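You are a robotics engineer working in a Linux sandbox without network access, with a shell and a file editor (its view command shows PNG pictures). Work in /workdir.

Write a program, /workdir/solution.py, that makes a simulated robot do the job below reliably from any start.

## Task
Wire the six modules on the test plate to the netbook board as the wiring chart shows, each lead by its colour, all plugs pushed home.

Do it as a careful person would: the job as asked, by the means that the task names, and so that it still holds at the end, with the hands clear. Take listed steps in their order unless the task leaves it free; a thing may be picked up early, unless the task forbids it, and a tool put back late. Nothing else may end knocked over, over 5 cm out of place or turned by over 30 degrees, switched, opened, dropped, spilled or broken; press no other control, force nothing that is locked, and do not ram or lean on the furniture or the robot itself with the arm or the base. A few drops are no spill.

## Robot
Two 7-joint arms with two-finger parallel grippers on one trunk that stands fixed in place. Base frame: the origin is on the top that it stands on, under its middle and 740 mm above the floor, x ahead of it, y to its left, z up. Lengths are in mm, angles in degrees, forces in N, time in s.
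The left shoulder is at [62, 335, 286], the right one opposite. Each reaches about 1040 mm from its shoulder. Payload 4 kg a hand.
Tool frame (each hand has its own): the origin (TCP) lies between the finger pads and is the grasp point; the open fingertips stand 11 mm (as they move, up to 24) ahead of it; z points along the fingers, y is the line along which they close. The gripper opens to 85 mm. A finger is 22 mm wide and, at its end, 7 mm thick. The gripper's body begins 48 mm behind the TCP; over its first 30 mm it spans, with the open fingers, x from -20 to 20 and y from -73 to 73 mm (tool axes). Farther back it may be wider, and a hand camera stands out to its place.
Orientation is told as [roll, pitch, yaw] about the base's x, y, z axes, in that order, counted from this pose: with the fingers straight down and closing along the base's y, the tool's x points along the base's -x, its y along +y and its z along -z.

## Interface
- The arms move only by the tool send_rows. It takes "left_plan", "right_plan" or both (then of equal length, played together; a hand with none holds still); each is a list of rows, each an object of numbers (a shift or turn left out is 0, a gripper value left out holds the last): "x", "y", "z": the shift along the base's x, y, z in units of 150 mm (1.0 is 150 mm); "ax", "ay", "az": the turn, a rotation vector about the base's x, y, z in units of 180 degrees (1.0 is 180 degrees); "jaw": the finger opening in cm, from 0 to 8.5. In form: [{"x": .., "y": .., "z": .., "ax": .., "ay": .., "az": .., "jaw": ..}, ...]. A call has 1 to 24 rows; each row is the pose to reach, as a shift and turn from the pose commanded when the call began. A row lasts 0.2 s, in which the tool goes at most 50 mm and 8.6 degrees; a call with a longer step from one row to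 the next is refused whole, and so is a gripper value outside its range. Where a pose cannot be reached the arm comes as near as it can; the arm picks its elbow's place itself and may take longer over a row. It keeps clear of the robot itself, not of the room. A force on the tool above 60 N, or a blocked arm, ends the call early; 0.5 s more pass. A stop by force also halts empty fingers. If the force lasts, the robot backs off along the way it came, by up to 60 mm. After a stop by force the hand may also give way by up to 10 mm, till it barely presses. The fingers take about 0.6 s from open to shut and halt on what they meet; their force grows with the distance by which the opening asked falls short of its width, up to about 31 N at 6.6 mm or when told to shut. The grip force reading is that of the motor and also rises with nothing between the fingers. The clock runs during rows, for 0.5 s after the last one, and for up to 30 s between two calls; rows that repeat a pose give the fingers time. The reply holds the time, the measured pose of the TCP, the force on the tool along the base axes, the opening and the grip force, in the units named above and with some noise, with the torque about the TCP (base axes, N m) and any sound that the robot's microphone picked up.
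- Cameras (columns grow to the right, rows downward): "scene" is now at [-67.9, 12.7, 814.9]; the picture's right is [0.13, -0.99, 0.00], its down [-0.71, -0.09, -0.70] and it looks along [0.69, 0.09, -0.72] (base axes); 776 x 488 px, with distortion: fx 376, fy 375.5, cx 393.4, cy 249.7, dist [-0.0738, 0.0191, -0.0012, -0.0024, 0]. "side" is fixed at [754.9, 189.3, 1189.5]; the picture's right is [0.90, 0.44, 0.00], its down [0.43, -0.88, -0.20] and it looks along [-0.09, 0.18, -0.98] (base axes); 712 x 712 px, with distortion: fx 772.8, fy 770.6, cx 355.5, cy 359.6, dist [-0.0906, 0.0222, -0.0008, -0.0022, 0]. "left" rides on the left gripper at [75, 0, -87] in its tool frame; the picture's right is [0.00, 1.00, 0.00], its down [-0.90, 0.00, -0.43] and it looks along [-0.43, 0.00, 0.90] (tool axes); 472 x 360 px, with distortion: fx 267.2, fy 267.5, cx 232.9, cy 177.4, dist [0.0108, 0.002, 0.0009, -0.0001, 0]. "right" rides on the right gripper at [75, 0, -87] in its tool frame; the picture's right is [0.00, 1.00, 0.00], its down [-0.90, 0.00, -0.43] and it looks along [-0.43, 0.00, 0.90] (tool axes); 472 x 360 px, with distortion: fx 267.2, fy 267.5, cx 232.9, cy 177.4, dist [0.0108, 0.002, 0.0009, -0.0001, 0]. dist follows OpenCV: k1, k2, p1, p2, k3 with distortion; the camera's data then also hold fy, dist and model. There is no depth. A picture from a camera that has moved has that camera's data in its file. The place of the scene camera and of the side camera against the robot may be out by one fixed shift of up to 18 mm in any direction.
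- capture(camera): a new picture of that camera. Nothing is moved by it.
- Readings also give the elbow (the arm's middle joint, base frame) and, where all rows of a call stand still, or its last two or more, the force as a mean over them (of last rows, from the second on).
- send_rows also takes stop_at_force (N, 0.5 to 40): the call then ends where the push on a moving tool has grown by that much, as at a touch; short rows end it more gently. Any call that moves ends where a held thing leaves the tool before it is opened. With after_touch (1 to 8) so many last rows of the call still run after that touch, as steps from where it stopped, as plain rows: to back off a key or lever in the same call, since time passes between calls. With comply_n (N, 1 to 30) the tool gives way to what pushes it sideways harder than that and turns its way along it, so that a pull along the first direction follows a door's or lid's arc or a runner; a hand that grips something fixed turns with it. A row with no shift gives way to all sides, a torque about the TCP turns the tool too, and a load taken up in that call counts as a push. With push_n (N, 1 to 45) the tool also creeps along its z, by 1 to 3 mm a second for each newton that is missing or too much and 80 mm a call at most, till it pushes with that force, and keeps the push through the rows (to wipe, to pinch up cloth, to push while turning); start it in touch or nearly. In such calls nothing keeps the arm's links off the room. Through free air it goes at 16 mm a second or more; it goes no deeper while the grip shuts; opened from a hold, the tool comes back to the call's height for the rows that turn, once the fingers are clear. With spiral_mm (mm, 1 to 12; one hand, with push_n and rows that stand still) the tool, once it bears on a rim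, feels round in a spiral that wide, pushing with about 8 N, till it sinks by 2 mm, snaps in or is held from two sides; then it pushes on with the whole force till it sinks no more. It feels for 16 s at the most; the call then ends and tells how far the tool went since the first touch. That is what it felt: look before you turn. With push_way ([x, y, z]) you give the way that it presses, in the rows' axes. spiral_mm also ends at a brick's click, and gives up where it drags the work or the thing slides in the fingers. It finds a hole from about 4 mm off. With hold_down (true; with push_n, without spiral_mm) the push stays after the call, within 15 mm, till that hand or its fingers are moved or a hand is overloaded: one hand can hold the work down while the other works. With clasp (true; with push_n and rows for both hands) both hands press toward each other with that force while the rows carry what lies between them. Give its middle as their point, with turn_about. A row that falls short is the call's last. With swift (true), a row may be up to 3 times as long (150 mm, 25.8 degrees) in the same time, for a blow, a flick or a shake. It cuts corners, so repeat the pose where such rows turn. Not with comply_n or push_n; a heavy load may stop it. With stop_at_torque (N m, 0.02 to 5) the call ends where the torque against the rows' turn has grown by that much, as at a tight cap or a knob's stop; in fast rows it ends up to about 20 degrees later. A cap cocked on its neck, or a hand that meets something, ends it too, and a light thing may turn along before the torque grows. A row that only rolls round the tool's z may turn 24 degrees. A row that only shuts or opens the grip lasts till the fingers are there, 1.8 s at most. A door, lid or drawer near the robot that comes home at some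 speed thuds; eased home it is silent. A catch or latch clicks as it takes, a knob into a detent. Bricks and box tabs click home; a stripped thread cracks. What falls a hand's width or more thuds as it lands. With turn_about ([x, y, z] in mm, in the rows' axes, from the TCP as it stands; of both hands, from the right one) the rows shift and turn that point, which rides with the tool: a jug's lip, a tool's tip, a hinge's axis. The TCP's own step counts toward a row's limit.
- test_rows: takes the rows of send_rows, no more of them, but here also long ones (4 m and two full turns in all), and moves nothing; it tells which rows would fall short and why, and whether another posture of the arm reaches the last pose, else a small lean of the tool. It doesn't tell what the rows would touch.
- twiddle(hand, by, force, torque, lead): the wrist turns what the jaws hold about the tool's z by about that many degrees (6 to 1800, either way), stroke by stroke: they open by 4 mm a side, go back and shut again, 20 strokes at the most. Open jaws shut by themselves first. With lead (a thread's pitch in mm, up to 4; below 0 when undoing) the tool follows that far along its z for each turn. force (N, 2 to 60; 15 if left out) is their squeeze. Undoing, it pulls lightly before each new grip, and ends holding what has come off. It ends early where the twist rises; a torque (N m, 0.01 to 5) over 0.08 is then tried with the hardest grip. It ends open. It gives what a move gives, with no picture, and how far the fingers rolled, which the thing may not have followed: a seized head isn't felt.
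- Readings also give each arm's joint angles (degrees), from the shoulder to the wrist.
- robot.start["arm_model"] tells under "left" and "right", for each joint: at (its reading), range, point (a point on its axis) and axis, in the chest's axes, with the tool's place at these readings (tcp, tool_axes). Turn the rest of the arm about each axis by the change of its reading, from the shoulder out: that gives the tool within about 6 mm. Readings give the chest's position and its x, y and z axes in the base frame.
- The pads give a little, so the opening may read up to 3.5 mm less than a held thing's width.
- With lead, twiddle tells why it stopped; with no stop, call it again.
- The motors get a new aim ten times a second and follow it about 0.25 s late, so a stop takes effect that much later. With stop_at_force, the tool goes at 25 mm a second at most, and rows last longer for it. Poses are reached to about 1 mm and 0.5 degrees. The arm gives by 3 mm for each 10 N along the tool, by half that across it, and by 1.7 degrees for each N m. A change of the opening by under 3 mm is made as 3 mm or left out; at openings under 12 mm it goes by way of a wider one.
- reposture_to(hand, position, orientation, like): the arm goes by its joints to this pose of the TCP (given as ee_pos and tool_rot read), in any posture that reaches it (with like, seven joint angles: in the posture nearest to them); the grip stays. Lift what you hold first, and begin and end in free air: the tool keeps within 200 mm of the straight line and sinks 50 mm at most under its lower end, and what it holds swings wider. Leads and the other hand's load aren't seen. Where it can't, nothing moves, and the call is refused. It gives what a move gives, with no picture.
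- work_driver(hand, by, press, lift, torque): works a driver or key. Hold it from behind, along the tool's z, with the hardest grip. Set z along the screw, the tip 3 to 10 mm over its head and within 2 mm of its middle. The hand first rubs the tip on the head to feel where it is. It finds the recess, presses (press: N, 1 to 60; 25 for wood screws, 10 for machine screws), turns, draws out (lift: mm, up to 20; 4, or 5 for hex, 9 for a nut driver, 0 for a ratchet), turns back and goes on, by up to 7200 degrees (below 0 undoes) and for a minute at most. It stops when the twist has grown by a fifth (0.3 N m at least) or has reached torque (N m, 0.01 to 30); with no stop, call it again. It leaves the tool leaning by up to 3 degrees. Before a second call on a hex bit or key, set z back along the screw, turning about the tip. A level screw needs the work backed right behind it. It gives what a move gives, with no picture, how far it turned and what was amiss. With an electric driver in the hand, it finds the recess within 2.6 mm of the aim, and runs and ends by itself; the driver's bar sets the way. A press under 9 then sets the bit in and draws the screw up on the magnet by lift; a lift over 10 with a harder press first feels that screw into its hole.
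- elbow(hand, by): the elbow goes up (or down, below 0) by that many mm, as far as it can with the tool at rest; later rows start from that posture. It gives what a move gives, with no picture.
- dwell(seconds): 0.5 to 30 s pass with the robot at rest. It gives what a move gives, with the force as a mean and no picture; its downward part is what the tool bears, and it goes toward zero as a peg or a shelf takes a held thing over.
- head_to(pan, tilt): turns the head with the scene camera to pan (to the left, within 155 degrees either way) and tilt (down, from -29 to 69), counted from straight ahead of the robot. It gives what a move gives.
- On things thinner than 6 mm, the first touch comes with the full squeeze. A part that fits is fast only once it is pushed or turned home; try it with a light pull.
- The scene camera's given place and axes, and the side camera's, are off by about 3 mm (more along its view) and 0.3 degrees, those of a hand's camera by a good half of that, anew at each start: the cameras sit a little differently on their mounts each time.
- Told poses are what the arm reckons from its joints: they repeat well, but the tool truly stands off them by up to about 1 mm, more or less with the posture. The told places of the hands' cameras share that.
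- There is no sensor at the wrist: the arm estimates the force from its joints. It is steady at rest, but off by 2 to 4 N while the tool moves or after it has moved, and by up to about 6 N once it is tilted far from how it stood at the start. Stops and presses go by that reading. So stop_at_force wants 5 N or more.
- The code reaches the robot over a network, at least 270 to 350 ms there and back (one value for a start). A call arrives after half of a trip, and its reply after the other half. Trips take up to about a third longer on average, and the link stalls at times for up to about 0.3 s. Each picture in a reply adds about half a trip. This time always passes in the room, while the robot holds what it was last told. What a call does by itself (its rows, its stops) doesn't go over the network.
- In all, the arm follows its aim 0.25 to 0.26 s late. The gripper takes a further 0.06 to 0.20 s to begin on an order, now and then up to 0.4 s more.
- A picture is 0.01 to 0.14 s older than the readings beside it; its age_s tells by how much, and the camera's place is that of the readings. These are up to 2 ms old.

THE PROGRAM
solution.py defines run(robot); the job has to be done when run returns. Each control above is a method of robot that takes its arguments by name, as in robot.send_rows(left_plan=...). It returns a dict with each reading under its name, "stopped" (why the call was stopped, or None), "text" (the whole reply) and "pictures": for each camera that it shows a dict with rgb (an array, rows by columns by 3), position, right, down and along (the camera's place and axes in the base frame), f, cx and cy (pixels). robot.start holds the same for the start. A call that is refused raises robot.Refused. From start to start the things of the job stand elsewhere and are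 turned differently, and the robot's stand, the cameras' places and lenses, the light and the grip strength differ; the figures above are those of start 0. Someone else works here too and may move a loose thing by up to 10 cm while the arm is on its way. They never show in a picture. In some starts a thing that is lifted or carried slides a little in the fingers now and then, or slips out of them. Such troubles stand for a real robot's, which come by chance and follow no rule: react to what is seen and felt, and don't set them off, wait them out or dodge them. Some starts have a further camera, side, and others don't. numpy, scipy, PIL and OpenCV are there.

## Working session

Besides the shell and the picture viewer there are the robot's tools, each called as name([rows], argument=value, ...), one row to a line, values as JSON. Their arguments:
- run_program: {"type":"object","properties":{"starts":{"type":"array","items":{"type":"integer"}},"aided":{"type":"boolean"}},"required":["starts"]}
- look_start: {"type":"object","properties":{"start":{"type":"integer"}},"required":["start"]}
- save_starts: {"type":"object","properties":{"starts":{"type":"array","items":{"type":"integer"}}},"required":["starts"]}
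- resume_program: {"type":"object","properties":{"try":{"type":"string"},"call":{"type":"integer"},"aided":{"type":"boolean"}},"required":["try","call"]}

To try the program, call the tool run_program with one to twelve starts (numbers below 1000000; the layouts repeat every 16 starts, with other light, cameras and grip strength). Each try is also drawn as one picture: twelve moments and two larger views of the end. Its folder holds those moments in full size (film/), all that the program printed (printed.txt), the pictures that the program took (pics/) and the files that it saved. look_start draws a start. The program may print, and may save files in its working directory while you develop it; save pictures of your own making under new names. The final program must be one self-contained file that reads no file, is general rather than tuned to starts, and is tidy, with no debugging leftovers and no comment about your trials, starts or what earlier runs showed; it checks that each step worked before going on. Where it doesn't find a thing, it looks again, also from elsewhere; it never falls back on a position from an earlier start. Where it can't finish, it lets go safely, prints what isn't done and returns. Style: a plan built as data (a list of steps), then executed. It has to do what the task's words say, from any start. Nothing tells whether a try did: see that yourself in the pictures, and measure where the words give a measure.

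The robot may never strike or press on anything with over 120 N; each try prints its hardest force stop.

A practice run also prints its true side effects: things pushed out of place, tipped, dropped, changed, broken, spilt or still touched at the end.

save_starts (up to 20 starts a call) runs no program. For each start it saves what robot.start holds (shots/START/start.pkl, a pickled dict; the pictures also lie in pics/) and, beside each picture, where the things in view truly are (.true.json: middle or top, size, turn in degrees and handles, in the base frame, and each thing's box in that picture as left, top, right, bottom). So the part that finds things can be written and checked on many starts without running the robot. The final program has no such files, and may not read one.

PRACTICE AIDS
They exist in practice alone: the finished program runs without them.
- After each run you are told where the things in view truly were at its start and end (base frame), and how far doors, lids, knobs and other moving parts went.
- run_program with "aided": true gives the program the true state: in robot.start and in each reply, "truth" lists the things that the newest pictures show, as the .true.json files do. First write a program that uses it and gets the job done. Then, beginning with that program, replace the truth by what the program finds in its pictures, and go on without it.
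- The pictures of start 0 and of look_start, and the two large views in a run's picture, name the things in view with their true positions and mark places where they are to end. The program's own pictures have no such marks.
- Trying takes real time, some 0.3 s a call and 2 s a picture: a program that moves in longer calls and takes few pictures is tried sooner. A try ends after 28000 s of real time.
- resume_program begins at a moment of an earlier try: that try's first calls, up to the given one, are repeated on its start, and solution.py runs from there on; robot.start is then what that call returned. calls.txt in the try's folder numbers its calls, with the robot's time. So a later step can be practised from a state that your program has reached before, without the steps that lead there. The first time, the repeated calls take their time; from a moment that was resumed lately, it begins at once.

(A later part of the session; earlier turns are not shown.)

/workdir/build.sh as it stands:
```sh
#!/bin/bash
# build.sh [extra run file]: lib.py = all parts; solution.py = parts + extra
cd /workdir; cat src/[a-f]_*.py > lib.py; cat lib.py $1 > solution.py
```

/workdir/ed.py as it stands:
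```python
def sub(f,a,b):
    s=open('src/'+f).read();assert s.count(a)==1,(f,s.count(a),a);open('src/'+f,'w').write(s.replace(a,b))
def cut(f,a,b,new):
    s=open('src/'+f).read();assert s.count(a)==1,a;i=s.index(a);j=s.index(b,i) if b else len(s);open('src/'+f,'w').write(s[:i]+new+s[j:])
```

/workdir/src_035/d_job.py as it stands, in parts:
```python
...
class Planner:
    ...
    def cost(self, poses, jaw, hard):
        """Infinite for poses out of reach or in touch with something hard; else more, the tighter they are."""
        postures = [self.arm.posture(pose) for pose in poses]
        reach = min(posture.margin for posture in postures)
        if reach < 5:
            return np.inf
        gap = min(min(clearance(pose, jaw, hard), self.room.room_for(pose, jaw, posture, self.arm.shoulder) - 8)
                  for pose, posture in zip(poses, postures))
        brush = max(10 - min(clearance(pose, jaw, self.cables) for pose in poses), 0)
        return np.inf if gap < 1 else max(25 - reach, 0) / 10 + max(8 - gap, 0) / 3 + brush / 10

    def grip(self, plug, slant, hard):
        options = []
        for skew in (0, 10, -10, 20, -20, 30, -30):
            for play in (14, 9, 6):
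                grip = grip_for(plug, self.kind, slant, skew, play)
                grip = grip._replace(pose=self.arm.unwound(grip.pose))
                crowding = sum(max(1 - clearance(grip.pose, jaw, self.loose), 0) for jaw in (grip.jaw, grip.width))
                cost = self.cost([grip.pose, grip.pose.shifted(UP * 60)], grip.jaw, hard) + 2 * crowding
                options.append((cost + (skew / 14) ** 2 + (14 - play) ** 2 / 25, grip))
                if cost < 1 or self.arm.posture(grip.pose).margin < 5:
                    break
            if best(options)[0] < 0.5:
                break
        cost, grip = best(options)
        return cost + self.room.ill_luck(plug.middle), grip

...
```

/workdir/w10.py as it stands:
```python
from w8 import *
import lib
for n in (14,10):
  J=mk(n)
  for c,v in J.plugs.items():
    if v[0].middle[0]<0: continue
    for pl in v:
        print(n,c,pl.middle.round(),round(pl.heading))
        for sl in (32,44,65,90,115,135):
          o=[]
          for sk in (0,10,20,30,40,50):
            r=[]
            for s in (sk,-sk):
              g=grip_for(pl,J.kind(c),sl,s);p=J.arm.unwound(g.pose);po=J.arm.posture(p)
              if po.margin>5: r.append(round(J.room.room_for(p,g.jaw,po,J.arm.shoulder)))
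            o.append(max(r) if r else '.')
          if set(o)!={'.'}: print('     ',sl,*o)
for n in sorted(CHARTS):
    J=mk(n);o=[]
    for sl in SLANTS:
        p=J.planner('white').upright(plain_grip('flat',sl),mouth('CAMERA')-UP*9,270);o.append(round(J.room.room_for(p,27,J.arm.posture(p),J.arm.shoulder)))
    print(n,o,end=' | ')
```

```bash
cd /workdir && cat src/b_see.py
```

```text
# ---------------------------------------------------------------- seeing

class View:
    """A white-balanced picture with its camera's pose in a given frame."""

    def __init__(self, picture, frame, mount=np.zeros(6), on_hand=True):
        self.picture, self.on_hand = picture, on_hand
        rgb = picture["rgb"].astype(np.float32) + 2
        burnt = np.clip((rgb - 247) / 7, 0, 1)
        lit = rgb[burnt.max(-1) == 0][::5]
        lit = lit[lit.sum(1) >= np.median(lit.sum(1))]
        rgb /= np.median(lit / lit.mean(1, keepdims=True), 0)
        rgb += burnt * (rgb.max(-1, keepdims=True) - rgb)
        rgb[..., 0] += 0.3 * burnt[..., 0] * (rgb[..., 0] - rgb[..., 2])       # burnt-out orange would pass for yellow
        self.rgb = rgb
        self.focal = np.array([picture["f"], picture.get("fy", picture["f"])])
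        self.centre = np.array([picture["cx"], picture["cy"]])
        self.dist = np.array(picture.get("dist", np.zeros(5)), float)
        self.settle(frame, mount)

    def settle(self, frame, mount):
        """Sets the camera's pose; mount is its shift and turn against the told pose."""
        told = np.array([self.picture[key] for key in ("right", "down", "along")], float).T
        told = Rotation.from_matrix(told).as_matrix()
        self.place, self.axes = frame.inside(
            self.picture["position"] + told @ mount[:3],
            told @ Rotation.from_rotvec(mount[3:], degrees=True).as_matrix())

    def rays(self, points):
        local = (np.asarray(points, float) - self.place) @ self.axes
        return local[..., :2] / np.maximum(local[..., 2:], 1)

    def project(self, points):
        x, y = np.moveaxis(np.clip(self.rays(points), -1.5, 1.5), -1, 0)
        k1, k2, p1, p2, k3 = self.dist
        r2 = x * x + y * y
        radial = 1 + r2 * (k1 + r2 * (k2 + r2 * k3))
        bent = [x * radial + 2 * p1 * x * y + p2 * (r2 + 2 * x * x),
                y * radial + 2 * p2 * x * y + p1 * (r2 + 2 * y * y)]
        return np.stack(bent, -1) * self.focal + self.centre

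    def shows(self, points):
        """Which points lie in the picture and clear of the open fingers."""
        pixels, rays = self.project(points), self.rays(points)
        shown = ((pixels > 2) & (pixels < np.array(self.rgb.shape[1::-1]) - 3)).all(-1)
        if self.on_hand:
            shown &= (rays[..., 1] < 0.12) | ((abs(rays[..., 0]) < 0.3) & (rays[..., 1] < 0.6))
        return shown

    def sample(self, points):
        pixels = self.project(points).astype(np.float32)
        return cv2.remap(self.rgb, pixels[..., 0], pixels[..., 1], cv2.INTER_LINEAR,
                         borderMode=cv2.BORDER_REPLICATE)


def level_grid(middle, half, step, height):
    """Points of a level patch; rows run along y and columns along x."""
    xs, ys = (m + np.arange(-round(h / step), round(h / step) + 1) * step
              for m, h in zip(middle, np.broadcast_to(half, 2)))
    x, y = np.meshgrid(xs, ys)
    return np.stack([x, y, np.full(x.shape, float(height))], -1)


def hue_share(rgb, colour):
    """How far each pixel is of a lead's hue, from 0 to 1."""
    hue, saturation, _ = np.moveaxis(cv2.cvtColor(np.maximum(rgb, 1), cv2.COLOR_RGB2HSV), -1, 0)
    tolerance, full = (22, 0.45) if colour in ("green", "blue") else (12, 0.6)
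    near = np.clip((tolerance - abs(wrap(hue - HUES[colour]))) / 4 + 0.5, 0, 1)
    return (near * np.clip((saturation - 0.08) / (full - 0.08), 0, 1)).astype(np.float32)


def greyness(rgb):
    return np.clip((rgb.min(-1) / np.maximum(rgb.max(-1), 1) - 0.8) / 0.1, 0, 1)


def colour_share(rgb, colour, faintest=0.14):
    """How much of each pixel of a patch at 1 mm a pixel is a lead; white is what outshines the grey round it."""
    light = cv2.GaussianBlur(rgb.mean(-1), (0, 0), 0.7)
    levels = np.clip(light, 20, 255).astype(np.uint8)
    brightest = cv2.dilate(cv2.medianBlur(levels, 49), np.ones((49, 49)))
    ground = cv2.medianBlur(np.where(levels < 0.55 * brightest, brightest, levels), 49)
    if colour == "white":
        strength, least = cv2.dilate(np.maximum(light / ground - 1.02, 0) * greyness(rgb), disc(3)), faintest
    else:
        strength, least = np.ptp(rgb, axis=-1) / ground * np.minimum(3 * hue_share(rgb, colour), 1), 0.35
    strongest = cv2.dilate(cv2.blur(strength, (3, 3)), np.ones((17, 17)))
    return np.minimum(strength / np.maximum(0.85 * strongest, least), 1).astype(np.float32)


def find_board(view, middle, half):
    """The plate's frame in the view's, roughly, from the green board and the copper block on it."""
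    def outline(heading):
        x, y, _ = np.moveaxis(abs(level_grid((0, 0), 136, 4, 0) @ turn("z", heading)), -1, 0)
        inner = (x < 48) & (y < 83)
        border = (x < 75) & (y < 110) & ~inner
        return (inner / inner.sum() - border / border.sum()).astype(np.float32)

    grid = level_grid(middle, half, 4, 14)
    rgb, shown = view.sample(grid), view.shows(grid)
    green = hue_share(rgb, "green") * shown * (rgb.mean(-1) < 0.75 * np.median(rgb.mean(-1)[shown]))
    scores = ((cv2.filter2D(green.astype(np.float32), -1, outline(heading)), heading) for heading in range(0, 180, 3))
    score, heading = max(scores, key=lambda pair: pair[0].max())
    if score.max() < 0.2:
        raise Trouble("the board is not seen")
    place = grid.reshape(-1, 3)[score.argmax()] * [1, 1, 0]
    copper = [hue_share(view.sample(level_grid(place + 30 * way(heading + side), 12, 2, 20)), "orange").mean()
              for side in (90, -90)]
    return place, turn("z", heading + (180 if copper[1] > copper[0] else 0))


def find_rim(view, name, place, slack):
    """Where the bright rim of a socket's mouth is on the level of place, or None."""
    step, kind = 0.25, SOCKETS[name].kind
    x, y, _ = np.moveaxis(level_grid((0, 0), 9, step, 0), -1, 0)
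    if kind == "flat":
        off = np.maximum(abs(x) - 6.9, abs(y) - 3.1)
    else:
        off = np.hypot(x, y) - (3.6 if kind == "barrel" else 2.6)
    grid = level_grid(place, 9 + slack, step, place[2])
    if not view.shows(grid[::8, ::8]).all():
        return None
    match = cv2.matchTemplate(view.sample(grid).mean(-1), np.exp(-off ** 2 / 0.7).astype(np.float32),
                              cv2.TM_CCOEFF_NORMED)
    _, best, _, (col, row) = cv2.minMaxLoc(match)
    if best < 0.55 or min(col, row) == 0 or max(col, row) == len(match) - 1:
        return None
    peak = [index + 0.5 * (a - c) / (a - 2 * b + c) - len(match) // 2
            for index, (a, b, c) in ((col, match[row, col - 1:col + 2]), (row, match[row - 1:row + 2, col]))]
    return place + np.append(peak, 0) * step


def is_bare(view, name):
    """Whether a socket shows its rim and its dark top; seen from the side, a plug in it would hide some of that."""
    sight = view.place - mouth(name)
    if abs(sight[1]) < 0.25 * sight[2] or find_rim(view, name, mouth(name), 1.5) is None:
        return False
    patch = level_grid(mouth(name), 8.5, 0.5, SOCKET_TOP)
    top = view.sample(patch)[abs(patch - mouth(name))[..., 1] > 5]
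    plate = np.median(view.sample(level_grid((0, 0), (150, 100), 5, 8)).mean(-1))
    covered = (top.mean(-1) > 0.65 * plate) | (np.ptp(top, axis=-1) > 0.4 * top.mean(-1) + 6)
    return covered.mean() < 0.06


def register(views, frame):
    """Fits the plate's frame and the hand camera's mount to the sockets seen in the views."""
    def unpack(x):
        return frame.moved(x[:3], Rotation.from_rotvec(x[3:6], degrees=True).as_matrix()), x[6:]

    def misfit(x):
        for view in views:
            view.settle(*unpack(x))
        errors = [view.project(mouth(name)) - pixel for view, name, pixel in seen]
        return np.concatenate(errors + [x[3:5] * 3, x[6:9] * 0.1, x[9:]])

    x = np.zeros(12)
    for slack in (9, 4, 2):
        seen = [(view, name, view.project(rim)) for view in views for name in SOCKETS
                for rim in [find_rim(view, name, mouth(name), slack)] if rim is not None]
        if len(seen) < 4 * len(views):
            raise Trouble("the sockets are not seen")
        x = least_squares(misfit, x, loss="cauchy", f_scale=slack / 4).x
        error = np.median(abs(misfit(x)[:2 * len(seen)]))
    if error > 0.6:
        raise Trouble("the sockets do not fit the plate")
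    return unpack(x)


def chart_points(chart, across, up):
    """Points on the chart, which is given by the middle of its lower edge and its heading."""
    x, y, heading = chart
    slope = way(heading + 90) * np.cos(np.radians(CHART_LEAN)) + UP * np.sin(np.radians(CHART_LEAN))
    return np.array([x, y, 0]) + np.multiply.outer(across, way(heading)) + np.multiply.outer(up, slope)


def read_chart(view):
    """Where the chart stands and the wiring that it shows: {colour: (module, board socket)}."""
    drawn = np.array([socket[:2] for socket in SOCKETS.values()]) * CHART_SCALE + [0, CHART_MIDDLE]

    def around(radius):
        ring = np.array([way(angle)[:2] for angle in range(0, 360, 10)])
        return drawn[:, None] + radius * ring / abs(ring).max(1, keepdims=True)

    def darkness(chart, blur):
        inner, outer = (chart_points(chart, *np.moveaxis(around(r), -1, 0)) for r in (10, 17 + 4 * blur))
        inner, outer = (view.project(points).astype(np.float32) for points in (inner, outer))
        inner, outer = (cv2.remap(light[blur], p[..., 0], p[..., 1], cv2.INTER_LINEAR,
                                  borderMode=cv2.BORDER_REPLICATE).mean(1) for p in (inner, outer))
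        return (outer - inner) / (outer + inner)

    light = {blur: cv2.GaussianBlur(view.rgb.max(-1), (0, 0), blur) for blur in (1, 4)}
    guesses = product(range(-180, 181, 12), range(150, 381, 12), range(-24, 25, 8))
    chart = np.array(max(guesses, key=lambda guess: darkness(guess, 4).mean()), float)
    for blur, step in ((4, 5), (4, 3), (1, 2), (1, 1), (1, 0.5)):
        guesses = chart + np.array(list(product(range(-2, 3), repeat=3))) * [step, step, step / 2]
        chart = max(guesses, key=lambda guess: darkness(guess, blur).mean())
    if np.sort(darkness(chart, 1))[1] < 0.25:
        raise Trouble("the chart is not seen")

    rings = np.stack([view.sample(chart_points(chart, *np.moveaxis(around(r), -1, 0))) for r in (17, 20)])
    paper = np.median(rings.max(-1), axis=(0, 2))[:, None]
    shares = {colour: np.min([hue_share(ring, colour) for ring in rings], 0) for colour in HUES}
    shares["green"] *= (rings.max(-1) < 0.9 * paper).all(0)
    shares["white"] = np.min(np.clip(rings.min(-1) / paper - 0.9, 0, 0.2) * 5 * greyness(rings), 0)
    score = {(name, colour): np.sort(share[index])[-2:].mean()
             for colour, share in shares.items() for index, name in enumerate(SOCKETS)}
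    modules, board = (max(permutations(group), key=lambda order: sum(map(score.get, zip(order, COLOURS))))
                      for group in (MODULES, BOARD))
    if any(SOCKETS[a].kind != SOCKETS[b].kind for a, b in zip(modules, board)):
        raise Trouble("the chart is not legible")
    return chart, dict(zip(COLOURS, zip(modules, board)))


def disc(diameter):
    return cv2.getStructuringElement(cv2.MORPH_ELLIPSE, (diameter, diameter))


def anywhere(points):
    return np.ones(points.shape[:-1], bool)


def spot_plugs(views, colour, kind, middle, half, heights, allowed):
    """The plugs of a colour that the views agree on, roughly, the clearest first."""
    def mean_share(place, heading, along, across):
        points = place + np.array([(x, y, 0) for x in along for y in across]) @ turn("z", heading).T
        cells = (points - grid[0, 0]).astype(np.float32)[None]
        return cv2.remap(share, cells[..., 0], cells[..., 1], cv2.INTER_LINEAR).mean()

    found = []
    for height in heights:
        grid = level_grid(middle, half, 1, height)
        shown = np.array([view.shows(grid) for view in views])
        shares = np.array([colour_share(view.sample(grid), colour) for view in views])
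        share = (np.where(shown, shares, 1).min(0) * shown.any(0) * allowed(grid)).astype(np.float32)
        thick = cv2.morphologyEx((share > 0.5).astype(np.uint8), cv2.MORPH_CLOSE, disc(3 if colour == "white" else 5))
        count, labels, stats, _ = cv2.connectedComponentsWithStats(cv2.morphologyEx(thick, cv2.MORPH_OPEN, disc(9)))
        for label in range(1, count):
            if not 110 < stats[label, cv2.CC_STAT_AREA] < 900:
                continue
            points = grid[labels == label]
            place = points.mean(0)
            spread, axes = np.linalg.eigh(np.cov(points[:, :2].T))
            width, length = np.sqrt(12 * spread)
            cable = {heading: max(mean_share(place, heading, range(-28, -15), [y]) for y in range(-4, 5))
                     - mean_share(place, heading, range(24, 31), range(-2, 3))
                     for heading in (bearing(axes[:, 1]), bearing(-axes[:, 1]))}
            heading = max(cable, key=cable.get)
            on_edge = kind == "flat" and width < 13.5
            wanted = SHAPES[kind].thick if on_edge else SHAPES[kind].wide
            score = cable[heading] - abs(length - BODY - 2) / 20 - abs(width - wanted - 1) / 10
            if score > 0.1:
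                found.append((score, Plug(place, heading, 0, 90 * on_edge)))
    plugs = []
    for _, plug in sorted(found, key=lambda pair: -pair[0]):
        if all(norm((plug.middle - other.middle)[:2]) > 20 for other in plugs):
            plugs.append(plug)
    return plugs


def plug_parts(kind, roll):
    """The corners of a plug's body, upper face, strain relief and tip, in the plug's own axes."""
    wide, thick, tip, bevel = SHAPES[kind]
    section = [(a * (wide / 2 - bevel * k), b * (thick / 2 - bevel * (1 - k)))
               for a, b, k in product((-1, 1), (-1, 1), (0, 1))]
    body = np.array([(end * BODY / 2, y, z) for end in (-1, 1) for y, z in section])
    face = body[np.argsort(body @ turn("x", 90 * round(roll / 90))[2])[-4:]]
    rim = np.array([way(angle)[:2] for angle in range(0, 360, 45)])
    relief = [(x, *(radius * point)) for x, radius in ((-BODY / 2, 3.2), (-BODY / 2 - RELIEF, 2.2)) for point in rim]
    metal = rim * (2.3 if kind == "barrel" else 1.6)
    if kind == "flat":
        metal = list(product((-6, 6), (-2.2, 2.2)))
    return body, face, np.array(relief), np.array([(BODY / 2 + x, *point) for x in (0, tip) for point in metal])


def outside_of(corners, pixels):
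    """How far pixels lie outside the convex outline of some corners; negative inside."""
    hull = corners[cv2.convexHull(corners.astype(np.float32), returnPoints=False)[:, 0]]
    normals = (np.roll(hull, -1, 0) - hull) @ np.array([[0, -1], [1, 0]])
    normals /= np.maximum(norm(normals), 1e-6)[:, None]
    return (pixels @ normals.T - (hull * normals).sum(1)).max(1)


def fit_plug(views, colour, kind, guess, firmness=(0, 0.02, 0.02)):
    """Fits a shaded model of a plug to the views; firmness holds its height, pitch and roll to the guess.

    Returns the plug and the share of the pictures' contrast that the model leaves unexplained."""
    parts = plug_parts(kind, guess.roll)

    def distances(view, x, pixels):
        plug = Plug(x[:3], *x[3:])
        corners = view.project(plug.middle + np.vstack(parts) @ plug.axes.T)
        return [outside_of(part, pixels) for part in np.split(corners, np.cumsum([len(p) for p in parts[:-1]]))]

    def evidence(view, x, band):
        reach = int(30 * view.focal[0] / norm(view.place - x[:3]))
        cols, rows = (np.arange(max(int(m) - reach, 0), min(int(m) + reach, size))
                      for m, size in zip(view.project(x[:3]), view.rgb.shape[1::-1]))
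        if min(len(cols), len(rows)) < reach:
            raise Trouble("the plug is at the edge of the picture")
        rgb = view.rgb[np.ix_(rows, cols)]
        pixels = np.stack(np.meshgrid(cols, rows), -1).reshape(-1, 2)
        light = rgb.mean(-1, keepdims=True)
        strange = light[..., 0] < 0.35 * np.median(light)
        if colour != "white":
            strange &= hue_share(rgb, colour) < 0.5
        for other in set(HUES) - {colour}:
            strange |= cv2.dilate(hue_share(rgb, other), np.ones((3, 3))) > 0.4
        usable = (distances(view, x, pixels)[0] < band) & ~strange.ravel()
        if usable.sum() < 100:
            raise Trouble("the plug is hidden")
        values = (rgb - 0.7 * light * (colour != "white")).reshape(-1, 3)[usable]
        return pixels[usable], values / values.std(0).max()

    def misfit(x):
        errors = []
        for view, (pixels, values) in zip(views, shown):
            offs = distances(view, x, pixels)
            body, face, relief, tip = (0.5 - 0.5 * np.tanh(off / soft) for off in offs)
            layers = [np.exp(-np.maximum(offs[0], 0) / 4), relief, tip, np.ones(len(pixels))]
            layers = np.array([body, face] + [layer * (1 - body) for layer in layers]).T
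            shades = np.linalg.solve(layers.T @ layers + 1e-3 * np.eye(6), layers.T @ values)
            errors.append((layers @ shades - values).ravel())
        return np.concatenate(errors + [(x - start)[[2, 4, 5]] * firmness * 10])

    x = start = np.array([*guess.middle, guess.heading, guess.pitch, guess.roll], float)
    for band, soft in ((8, 2.5), (6, 1.5), (5, 1.2)):
        shown = [evidence(view, x, band) for view in views]
        for _ in range(6):
            errors = misfit(x)
            slopes = np.array([misfit(x + 0.2 * unit) - errors for unit in np.eye(6)]).T / 0.2
            weights = 1 / (1 + (errors / 0.6) ** 2)
            weights[-3:] = 1
            normal = slopes.T @ (slopes * weights[:, None]) + 0.02 * np.eye(6)
            x = x - np.clip(1.3 * np.linalg.solve(normal, slopes.T @ (errors * weights)), -3, 3)
    return Plug(x[:3], *x[3:]), (misfit(x)[:-3] ** 2).sum() / sum(v.var(0).sum() * len(v) for _, v in shown)
```

```bash
cd /workdir && grep -h -A1 -E "skew -?(20|30)" runs/03[02]_*/log.txt | grep -v "^--" | head -80; cat charts.py
```

```text
   laid r 179.0 skew 20 slant 44 Entry(socket='F', heading=270)
   NOTE picked [0.1 0.3 4. ] tilt 90 yaw -36
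   grip skew 20 slant 32
    Lay(entry=Entry(socket='CHARGER', heading=30), trail=35, overshoot=30)
   grip skew 20 slant 44
    Lay(entry=Entry(socket='CHARGER', heading=30), trail=30, overshoot=30)
   laid r 182.0 skew -20 slant 44 Entry(socket='D', heading=270)
   NOTE picked [-0.7  0.3  2.5] tilt 90 yaw 33
   grip skew 30 slant 32
    Lay(entry=Entry(socket='CHARGER', heading=45), trail=50, overshoot=30)
   grip skew 20 slant 32
   NOTE picked [0.8 0.6 2.5] tilt 90 yaw 20
   laid r 187.0 skew -30 slant 44 Entry(socket='D', heading=270)
   NOTE picked [-0.5 -1.   5.2] tilt 90 yaw 15
   grip skew 20 slant 32
    Lay(entry=Entry(socket='CHARGER', heading=30), trail=35, overshoot=30)
   grip skew 20 slant 32
   NOTE picked [ 1.2 -0.7  2.2] tilt 90 yaw 12
   grip skew 20 slant 44
    Lay(entry=Entry(socket='CHARGER', heading=30), trail=30, overshoot=30)
   grip skew -20 slant 32
   NOTE picked [1.3 0.5 2.5] tilt 90 yaw -12
   grip skew 20 slant 32
   NOTE picked [1.5 0.3 4.1] tilt 90 yaw 22
   grip skew 20 slant 32
    Lay(entry=Entry(socket='CHARGER', heading=30), trail=35, overshoot=30)
   grip skew 20 slant 32
   NOTE picked [0.9 0.3 5.5] tilt 90 yaw 11
   grip skew 20 slant 32
    Lay(entry=Entry(socket='CHARGER', heading=30), trail=35, overshoot=30)
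   grip skew 20 slant 32
    Lay(entry=Entry(socket='CHARGER', heading=30), trail=45, overshoot=30)
   grip skew -20 slant 32
   NOTE picked [0.7 1.  5.1] tilt 90 yaw -25
   grip skew 20 slant 32
    Lay(entry=Entry(socket='CHARGER', heading=30), trail=45, overshoot=30)
   grip skew 20 slant 32
   at picked 784.2 gap 11.2
   grip skew 30 slant 32
   at picked 396.6 gap 17.1
   grip skew 30 slant 38
t=815.7 [315.5 -82.4  31.4] h117 l-52 e[ 0.4 -0.2  2.7] f[-3. -2.  1.] g36.9 q567[-88  46  94] sw21  the left upper arm leant on something, up to 21 N
   grip skew 30 slant 38
   at picked 848.9 gap 11.2
   grip skew 30 slant 32
   at picked 763.9 gap 11.2
   grip skew 20 slant 32
t=812.2 [311.   -1.4  53. ] h118 l-58 e[ 0.8  0.4 -0.3] f[-0.  0. -1.] g33.6 q567[-81  39 115] sw-5  hardest press of base, trunk or arm so far: 40 N
   grip skew 20 slant 32
   at picked 729.3 gap 11.2
   grip skew 20 slant 32
   at picked 1238.2 gap 11.2
   laid r 156.0 skew 20 slant 32 Entry(socket='CAMERA', heading=270)
   at picked 1668.2 gap 17.1
   grip skew 20 slant 32
   at picked 1382.7 gap 16.8
   grip skew 20 slant 38
   at picked 1726.6 gap 11.2
   grip skew -20 slant 50
Trying to wire the blue lead: the plug is not in the fingers
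   grip skew -20 slant 32
   at picked 236.1 gap 16.8
   grip skew -20 slant 38
t=433.3 [245.8 116.   54.8] h238 l-52 e[0.2 0.3 0.2] f[-2. -1.  1.] g38.8 q567[  18   78 -101] sw31  hardest press of base, trunk or arm so far: 41 N
   laid r 195.0 skew 20 slant 38 Entry(socket='CAMERA', heading=270)
t=497.5 [ 107.8 -165.5   54.9] h149 l-52 e[ 0.1 -0.2  0.3] f[ 2. -2.  1.] g38.8 q567[-38 -24  25] sw-2  hardest press of base, trunk or arm so far: 41 N
   grip skew 20 slant 32
t=773.3 [324.4 -42.6  52.9] h122 l-58 e[ 0.2  0.2 -0.4] f[ 4. -2. -1.] g32.8 q567[-109   50  108] sw28  hardest press of base, trunk or arm so far: 41 N
   grip skew -20 slant 50
   at picked 242.9 gap 17.2
   grip skew 20 slant 32
   at picked 394.1 gap 17.2
   grip skew -20 slant 115
Trying to wire the red lead: the arm fell short
   grip skew -20 slant 115
Trying to wire the red lead: the arm fell short
   grip skew -20 slant 115
Trying to wire the red lead: the arm fell short
   grip skew -20 slant 115
Trying to wire the red lead: the arm fell short
CHARTS={4:(90,238,-2.5),7:(38,245,9.5),8:(-79,237,11),9:(73,238,2),10:(-70,196,-1),11:(65,199,-4),12:(104,244,14),13:(18,247,13.3),14:(-103,206,-2),0:(74.5,256,4),2:(10,262,-7.5),3:(-86,255,-8),5:(-22,207,-5.5),6:(-71,231,8),15:(-33,243,4.5)}
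```

```bash
cd /workdir && ./build.sh /dev/null && OMP_NUM_THREADS=1 python3 w10.py
```

```text
14 red [333. -62.   6.] -81
      32 . -20 -6 3 8 12
      44 . . -4 5 10 13
14 red [291. 198.   6.] 99
      32 . . . . -4 8
      44 . . . . -1 10
      65 . . . . -1 7
      115 3 11 16 20 22 23
      135 -10 10 -4 -22 -50 -32
14 blue [238.  -4.   4.] -82
      32 -4 4 3 15 19 23
      44 4 12 17 21 25 27
      65 6 11 16 19 22 24
14 blue [203. 258.   4.] 98
      32 . . 0 7 1 -3
      44 . -6 7 9 3 -1
      65 3 10 16 15 11 1
      90 20 20 20 20 20 20
      115 19 23 18 8 -8 -35
      135 -37 -28 -30 -47 -66 -86
14 white [ 262. -139.    4.] -88
      32 . -10 2 9 15 21
      44 . -6 5 12 17 22
      65 . . . . . 6
14 white [254. 125.   4.] 92
      32 . . . . 11 19
      44 . . . . 12 20
      65 . . . . 9 16
      115 5 13 17 20 23 25
      135 -1 -1 -16 -33 -15 9
10 red [319. -22.   6.] -77
      32 -22 -2 10 19 24 29
      44 . 3 16 23 28 32
      65 . . . . 10 14
10 red [259. 235.   6.] 103
      32 . . . . 12 23
      44 . . . . 17 26
      65 . . . 10 21 29
      90 10 10 10 11 11 11
      115 21 18 0 -15 -18 -15
      135 -10 -4 -31 -53 -77 -65
10 blue [ 225. -115.    4.] -90
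      32 -14 6 18 26 34 40
      44 -5 14 24 32 39 43
      65 . . 17 24 30 34
10 blue [225. 147.   4.] 90
      32 . . . 21 35 41
      44 . . . 25 37 43
      65 . . 16 26 34 40
      90 17 18 18 18 18 18
      115 25 13 2 3 -16 -8
      135 -7 -16 -47 -57 -44 -46
10 white [ 263. -152.    4.] -91
      32 . -16 5 17 26 34
      44 . . 10 21 29 35
10 white [268. 111.   4.] 89
      32 . . . . 21 34
      44 . . . . 22 34
      65 . . . . 15 25
      115 . 15 24 30 34 33
      135 -21 -10 -19 -35 -16 -3
0 [59, 47, 34, 1] | 2 [87, 75, 63, 30] | 3 [70, 58, 46, 13] | 4 [61, 49, 37, 3] | 5 [34, 22, 9, -24] | 6 [44, 32, 20, -13] | 7 [40, 28, 16, -17] | 8 [45, 38, 26, -7] | 9 [49, 37, 24, -9] | 10 [18, 6, -5, -40] | 11 [30, 18, 6, -28] | 12 [16, 4, -6, -39] | 13 [37, 26, 15, -18] | 14 [26, 14, 2, -32] | 15 [54, 42, 29, -4] | 
```

```bash
cd /workdir && python3 - <<'E'
from ed import *
sub('d_job.py','for skew in (0, 10, -10, 20, -20, 30, -30):','for skew in (0, 10, -10, 20, -20, 30, -30, 40, -40):')
sub('d_job.py','self.arm.shoulder) - 8)','self.arm.shoulder) - 5)')
E
./build.sh /dev/null; python3 -c "import lib"
(OMP_NUM_THREADS=1 nohup python3 sim.py 0 14 12 > /tmp/s1.txt 2>&1 &) ; (OMP_NUM_THREADS=1 nohup python3 sim.py 0 10 11 > /tmp/s2.txt 2>&1 &); sleep 400; cat /tmp/s1.txt /tmp/s2.txt; grep -E "skew|aside|==" /tmp/sim14.txt
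```

```text
14 FAIL Trouble('no clear way') move:1175 < move:73 < bring_over:1561 < second_end:1538 chart [-103.  204.   -2.] == orange   laid r 188.0 skew 0 slant 38 Entry(socket='F', heading=270)
12 FAIL Trouble('no clear way') move:1175 < move:73 < carry:1444 < lay_aside:1450 chart [105. 247.  14.] == orange   aside Pose(place=array([ 244.59460272, -140.        ,   27.78453869]), heading=180, lean=-46)
10 ok 530s cpu 157 ['bwogry', 'green'] 
11 ok 483s cpu 135 ['bwogry'] 
== blue
   grip skew 20 slant 38
   laid r 180.0 skew 0 slant 38 Entry(socket='TOUCHPAD', heading=270)
== white
   grip skew 30 slant 38
   laid r 178.0 skew 10 slant 38 Entry(socket='CAMERA', heading=270)
== orange
   grip skew 0 slant 44
   laid r 188.0 skew 0 slant 38 Entry(socket='F', heading=270)
```

```bash
cd /workdir && cat /tmp/sim14.txt /tmp/sim12.txt /tmp/sim10.txt; cat fake.py | head -60; cat why.py why2.py tb.py
```

```text
chart [-103.  204.   -2.]
== blue
      dev 7.0 at z 203.0
      dev 6.0 at z 203.0
   grip skew 20 slant 38
    Lay(entry=Entry(socket='C', heading=270), trail=310, overshoot=30)
   laid r 180.0 skew 0 slant 38 Entry(socket='TOUCHPAD', heading=270)
      dev 6.0 at z 120.0
      dev 9.0 at z 120.0
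== white
      dev 1.0 at z 151.0
      dev 23.0 at z 151.0
   grip skew 30 slant 38
    Lay(entry=Entry(socket='D', heading=270), trail=305, overshoot=30)
      dev 3.0 at z 321.0
      dev 3.0 at z 321.0
      dev 9.0 at z 134.0
   laid r 178.0 skew 10 slant 38 Entry(socket='CAMERA', heading=270)
      dev 3.0 at z 168.0
      dev 4.0 at z 168.0
== orange
      dev 3.0 at z 254.0
      dev 2.0 at z 252.0
      dev 2.0 at z 225.0
      dev 2.0 at z 225.0
      dev 1.0 at z 153.0
      dev 1.0 at z 153.0
   grip skew 0 slant 44
    Lay(entry=Entry(socket='DRIVE', heading=270), trail=310, overshoot=30)
      dev 8.0 at z 176.0
      dev 2.0 at z 176.0
   laid r 188.0 skew 0 slant 38 Entry(socket='F', heading=270)
chart [105. 247.  14.]
== blue
      dev 4.0 at z 228.0
      dev 4.0 at z 228.0
      dev 4.0 at z 199.0
      dev 3.0 at z 199.0
   grip skew 0 slant 32
    Lay(entry=Entry(socket='C', heading=90), trail=65, overshoot=30)
      dev 3.0 at z 189.0
      dev 3.0 at z 189.0
      dev 3.0 at z 122.0
      dev 3.0 at z 122.0
   laid r 180.0 skew 0 slant 44 Entry(socket='TOUCHPAD', heading=270)
      dev 5.0 at z 165.0
      dev 4.0 at z 165.0
== white
      dev 4.0 at z 211.0
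      dev 3.0 at z 211.0
      dev 4.0 at z 128.0
   grip skew 10 slant 32
    Lay(entry=Entry(socket='D', heading=270), trail=305, overshoot=30)
      dev 2.0 at z 331.0
      dev 2.0 at z 331.0
      dev 11.0 at z 134.0
   laid r 183.0 skew 0 slant 38 Entry(socket='CAMERA', heading=270)
      dev 3.0 at z 168.0
      dev 4.0 at z 168.0
== orange
      dev 3.0 at z 254.0
      dev 2.0 at z 252.0
   grip skew 0 slant 44
    Lay(entry=Entry(socket='DRIVE', heading=270), trail=310, overshoot=30)
   aside Pose(place=array([ 244.59460272, -140.        ,   27.78453869]), heading=180, lean=-46)
chart [-68. 198.  -1.]
== blue
      dev 4.0 at z 222.0
      dev 4.0 at z 222.0
      dev 7.0 at z 200.0
      dev 5.0 at z 200.0
   grip skew 10 slant 38
    Lay(entry=Entry(socket='C', heading=270), trail=310, overshoot=30)
      dev 2.0 at z 327.0
      dev 2.0 at z 327.0
      dev 6.0 at z 134.0
      dev 5.0 at z 134.0
   laid r 187.0 skew 0 slant 38 Entry(socket='TOUCHPAD', heading=270)
      dev 4.0 at z 163.0
      dev 5.0 at z 163.0
== white
      dev 6.0 at z 196.0
      dev 5.0 at z 196.0
      dev 3.0 at z 151.0
   grip skew 20 slant 38
    Lay(entry=Entry(socket='D', heading=270), trail=305, overshoot=30)
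      dev 3.0 at z 322.0
      dev 3.0 at z 322.0
      dev 10.0 at z 134.0
   laid r 191.0 skew 0 slant 38 Entry(socket='CAMERA', heading=270)
      dev 3.0 at z 168.0
      dev 4.0 at z 168.0
== orange
      dev 4.0 at z 254.0
      dev 2.0 at z 252.0
      dev 2.0 at z 220.0
      dev 3.0 at z 220.0
      dev 1.0 at z 153.0
      dev 1.0 at z 153.0
   grip skew -10 slant 44
    Lay(entry=Entry(socket='DRIVE', heading=270), trail=310, overshoot=30)
      dev 4.0 at z 152.0
   laid r 180.0 skew 0 slant 38 Entry(socket='F', heading=270)
      dev 2.0 at z 170.0
      dev 2.0 at z 170.0
== green
      dev 6.0 at z 255.0
      dev 4.0 at z 252.0
      dev 3.0 at z 240.0
      dev 3.0 at z 228.0
   grip skew -10 slant 65
    None
   aside Pose(place=array([-300.        ,   89.38777606,   29.60018777]), heading=270, lean=-25)
      dev 4.0 at z 156.0
      dev 3.0 at z 339.0
      dev 3.0 at z 339.0
      dev 4.0 at z 339.0
      dev 2.0 at z 335.0
      dev 2.0 at z 335.0
      dev 1.0 at z 330.0
      dev 2.0 at z 330.0
      dev 2.0 at z 330.0
TROUBLE 290.6 first_end < one [-300.   89.   80.] 270 -25 gap 85
      dev 4.0 at z 146.0
      dev 330.0 at z 260.0
      dev 4.0 at z 254.0
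      dev 2.0 at z 252.0
      dev 2.0 at z 223.0
      dev 3.0 at z 223.0
      dev 1.0 at z 155.0
      dev 1.0 at z 155.0
   grip skew 0 slant 32
    Lay(entry=Entry(socket='SPEAKER', heading=225), trail=210, overshoot=30)
      dev 4.0 at z 190.0
      dev 4.0 at z 190.0
   laid r 200.0 skew 0 slant 44 Entry(socket='E', heading=60)
== red
      dev 3.0 at z 252.0
      dev 3.0 at z 252.0
      dev 4.0 at z 206.0
      dev 3.0 at z 206.0
      dev 3.0 at z 151.0
   grip skew 20 slant 38
    Lay(entry=Entry(socket='CHARGER', heading=30), trail=30, overshoot=30)
      dev 3.0 at z 155.0
      dev 3.0 at z 155.0
      dev 6.0 at z 123.0
   laid r 185.0 skew -10 slant 44 Entry(socket='B', heading=225)
      dev 1.0 at z 124.0
      dev 1.0 at z 124.0
== yellow
      dev 4.0 at z 253.0
      dev 2.0 at z 195.0
      dev 2.0 at z 195.0
   grip skew 0 slant 38
    Lay(entry=Entry(socket='FAN', heading=300), trail=0, overshoot=30)
   laid r 183.0 skew 0 slant 38 Entry(socket='A', heading=240)
      dev 1.0 at z 260.0
# offline kinematic stand-in for route tests
from lib import *
import pickle
class Fake:
    class Refused(Exception): pass
    def __init__(s,n):
        s.start=pickle.load(open(f'shots/{n}/start.pkl','rb'));s.c=Chain(s.start);s.q=np.radians(s.start['left_joint angles']);s.t=0
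        a=Rotation.from_euler('xyz',s.start['left_tool_rot'],degrees=True)
        s.p=np.array(s.start['left_ee_pos'],float);s.R=a.as_matrix()@TOOL_DOWN;s.log=[]
    def test_rows(s,**k): return {'text':'ok'}
    def rep(s):
        P=s.c.forward(s.q)[2]
        return {'left_ee_pos':s.p,'left_tool_rot':Rotation.from_matrix(s.R@TOOL_DOWN).as_euler('xyz',degrees=True),'left_joint angles':np.degrees(s.q),'left_elbow':P[3],'stopped':None,'text':'','clock':round(s.t,1),'left_wrist_force':[0,0,0],'left_finger_gap':85}
    def send_rows(s,left_plan,**k):
        p0,R0=s.p,s.R
        for r in left_plan:
            s.p=p0+150*np.array([r['x'],r['y'],r['z']]);s.R=Rotation.from_rotvec(180*np.array([r['ax'],r['ay'],r['az']]),degrees=True).as_matrix()@R0
            s.q=s.c.step(s.c.step(s.q,s.p,s.R),s.p,s.R);s.log.append((s.q,s.c.forward(s.q)[2][3]));s.t+=.2
        s.t+=.8
        return s.rep()
    def elbow(s,**k):
        for i in range(200):
            tcp,tool,P,A=s.c.forward(s.q);J=np.hstack([np.cross(A,tcp-P)/300,A]).T;n=np.linalg.svd(J)[2][-1]
            g=np.cross(A[:3],P[3]-P[:3])[:,2]@n[:3];s.q=s.c.step(s.q+n*np.clip(g*.001,-.02,.02),s.p,s.R)
        return s.rep()
    def reposture_to(s,like,**k):
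        print('      dev',norm(s.c.forward((s.q+np.radians(like))/2)[0]-s.c.forward(s.q)[0]).round(),'at z',s.p[2].round());s.q=np.radians(like);return s.rep()
from sim import *
import sim
_first=Planner.first
def first(s,plug):
    r=_first(s,plug)
    if r[0]==np.inf:
        print('PLUG',plug.middle.round(),round(plug.heading))
        for slant in (32,50,70,90):
          for skew in (0,30,-30):
            g=grip_for(plug,s.kind,slant,skew);p=s.arm.unwound(g.pose);o=[]
            for q in (p,p.shifted(UP*60)):
                po=s.arm.posture(q);o+=[po.margin,clearance(q,g.jaw,s.hard),s.room.room_for(q,g.jaw,po,s.arm.shoulder)]
            print('  ',slant,skew,np.round(o),np.round(s.arm.usual(p)[2:]),norm(s.arm.usual(p)[0]-s.arm.shoulder).round(),file=sys.stderr)
    return r
Planner.first=first
try: one(int(sys.argv[2]),int(sys.argv[1]))
except Trouble as e: print(e)
from sim import *
_move=Job.move
def move(self,target,choices,jaw=None,speed=200,allowed=lambda p:True):
    try: return _move(self,target,choices,jaw,speed,allowed)
    except Trouble:
        R=Router(self.arm,self.room,self.arm.jaw if jaw is None else jaw,allowed)
        for p in [self.arm.pose,*choices[-1],target]: print(p.place.round(),round(p.heading),round(p.lean),R.margins(p,self.arm.posture(p)).round(),allowed(p),file=sys.stderr)
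        print(np.degrees(self.arm.angles).round(),self.arm.chain.swing(self.arm.angles).round(),file=sys.stderr)
        raise
Sim.move=move
for n in sys.argv[2:]:
    try:
        with contextlib.redirect_stdout(io.StringIO()): one(int(n),int(sys.argv[1]))
    except Trouble: pass
# rebuild a Job from a trouble pickle
from fake import *
import glob
np.set_printoptions(suppress=True)
def load(run,t):
    d=pickle.load(open(f'runs/{run}/trouble_{t}.pkl','rb'));r=Fake(0);r.start=dict(d['reply'],arm_model=d['model']);r.start['chest position']=d['chest']
    r.c=Chain(r.start);r.q=np.radians(d['reply']['left_joint angles']);r.p,r.R=d['aim']
    J=Job(r);a=J.arm;a.aim=d['aim'];a.use_frame(Frame(*d['frame']));a.pose=Pose(*d['pose']);a.jaw=d['jaw'];a.mount=d['mount'];J.room.__dict__.update(d['room']);J.plate_known=True
    return J,d
```

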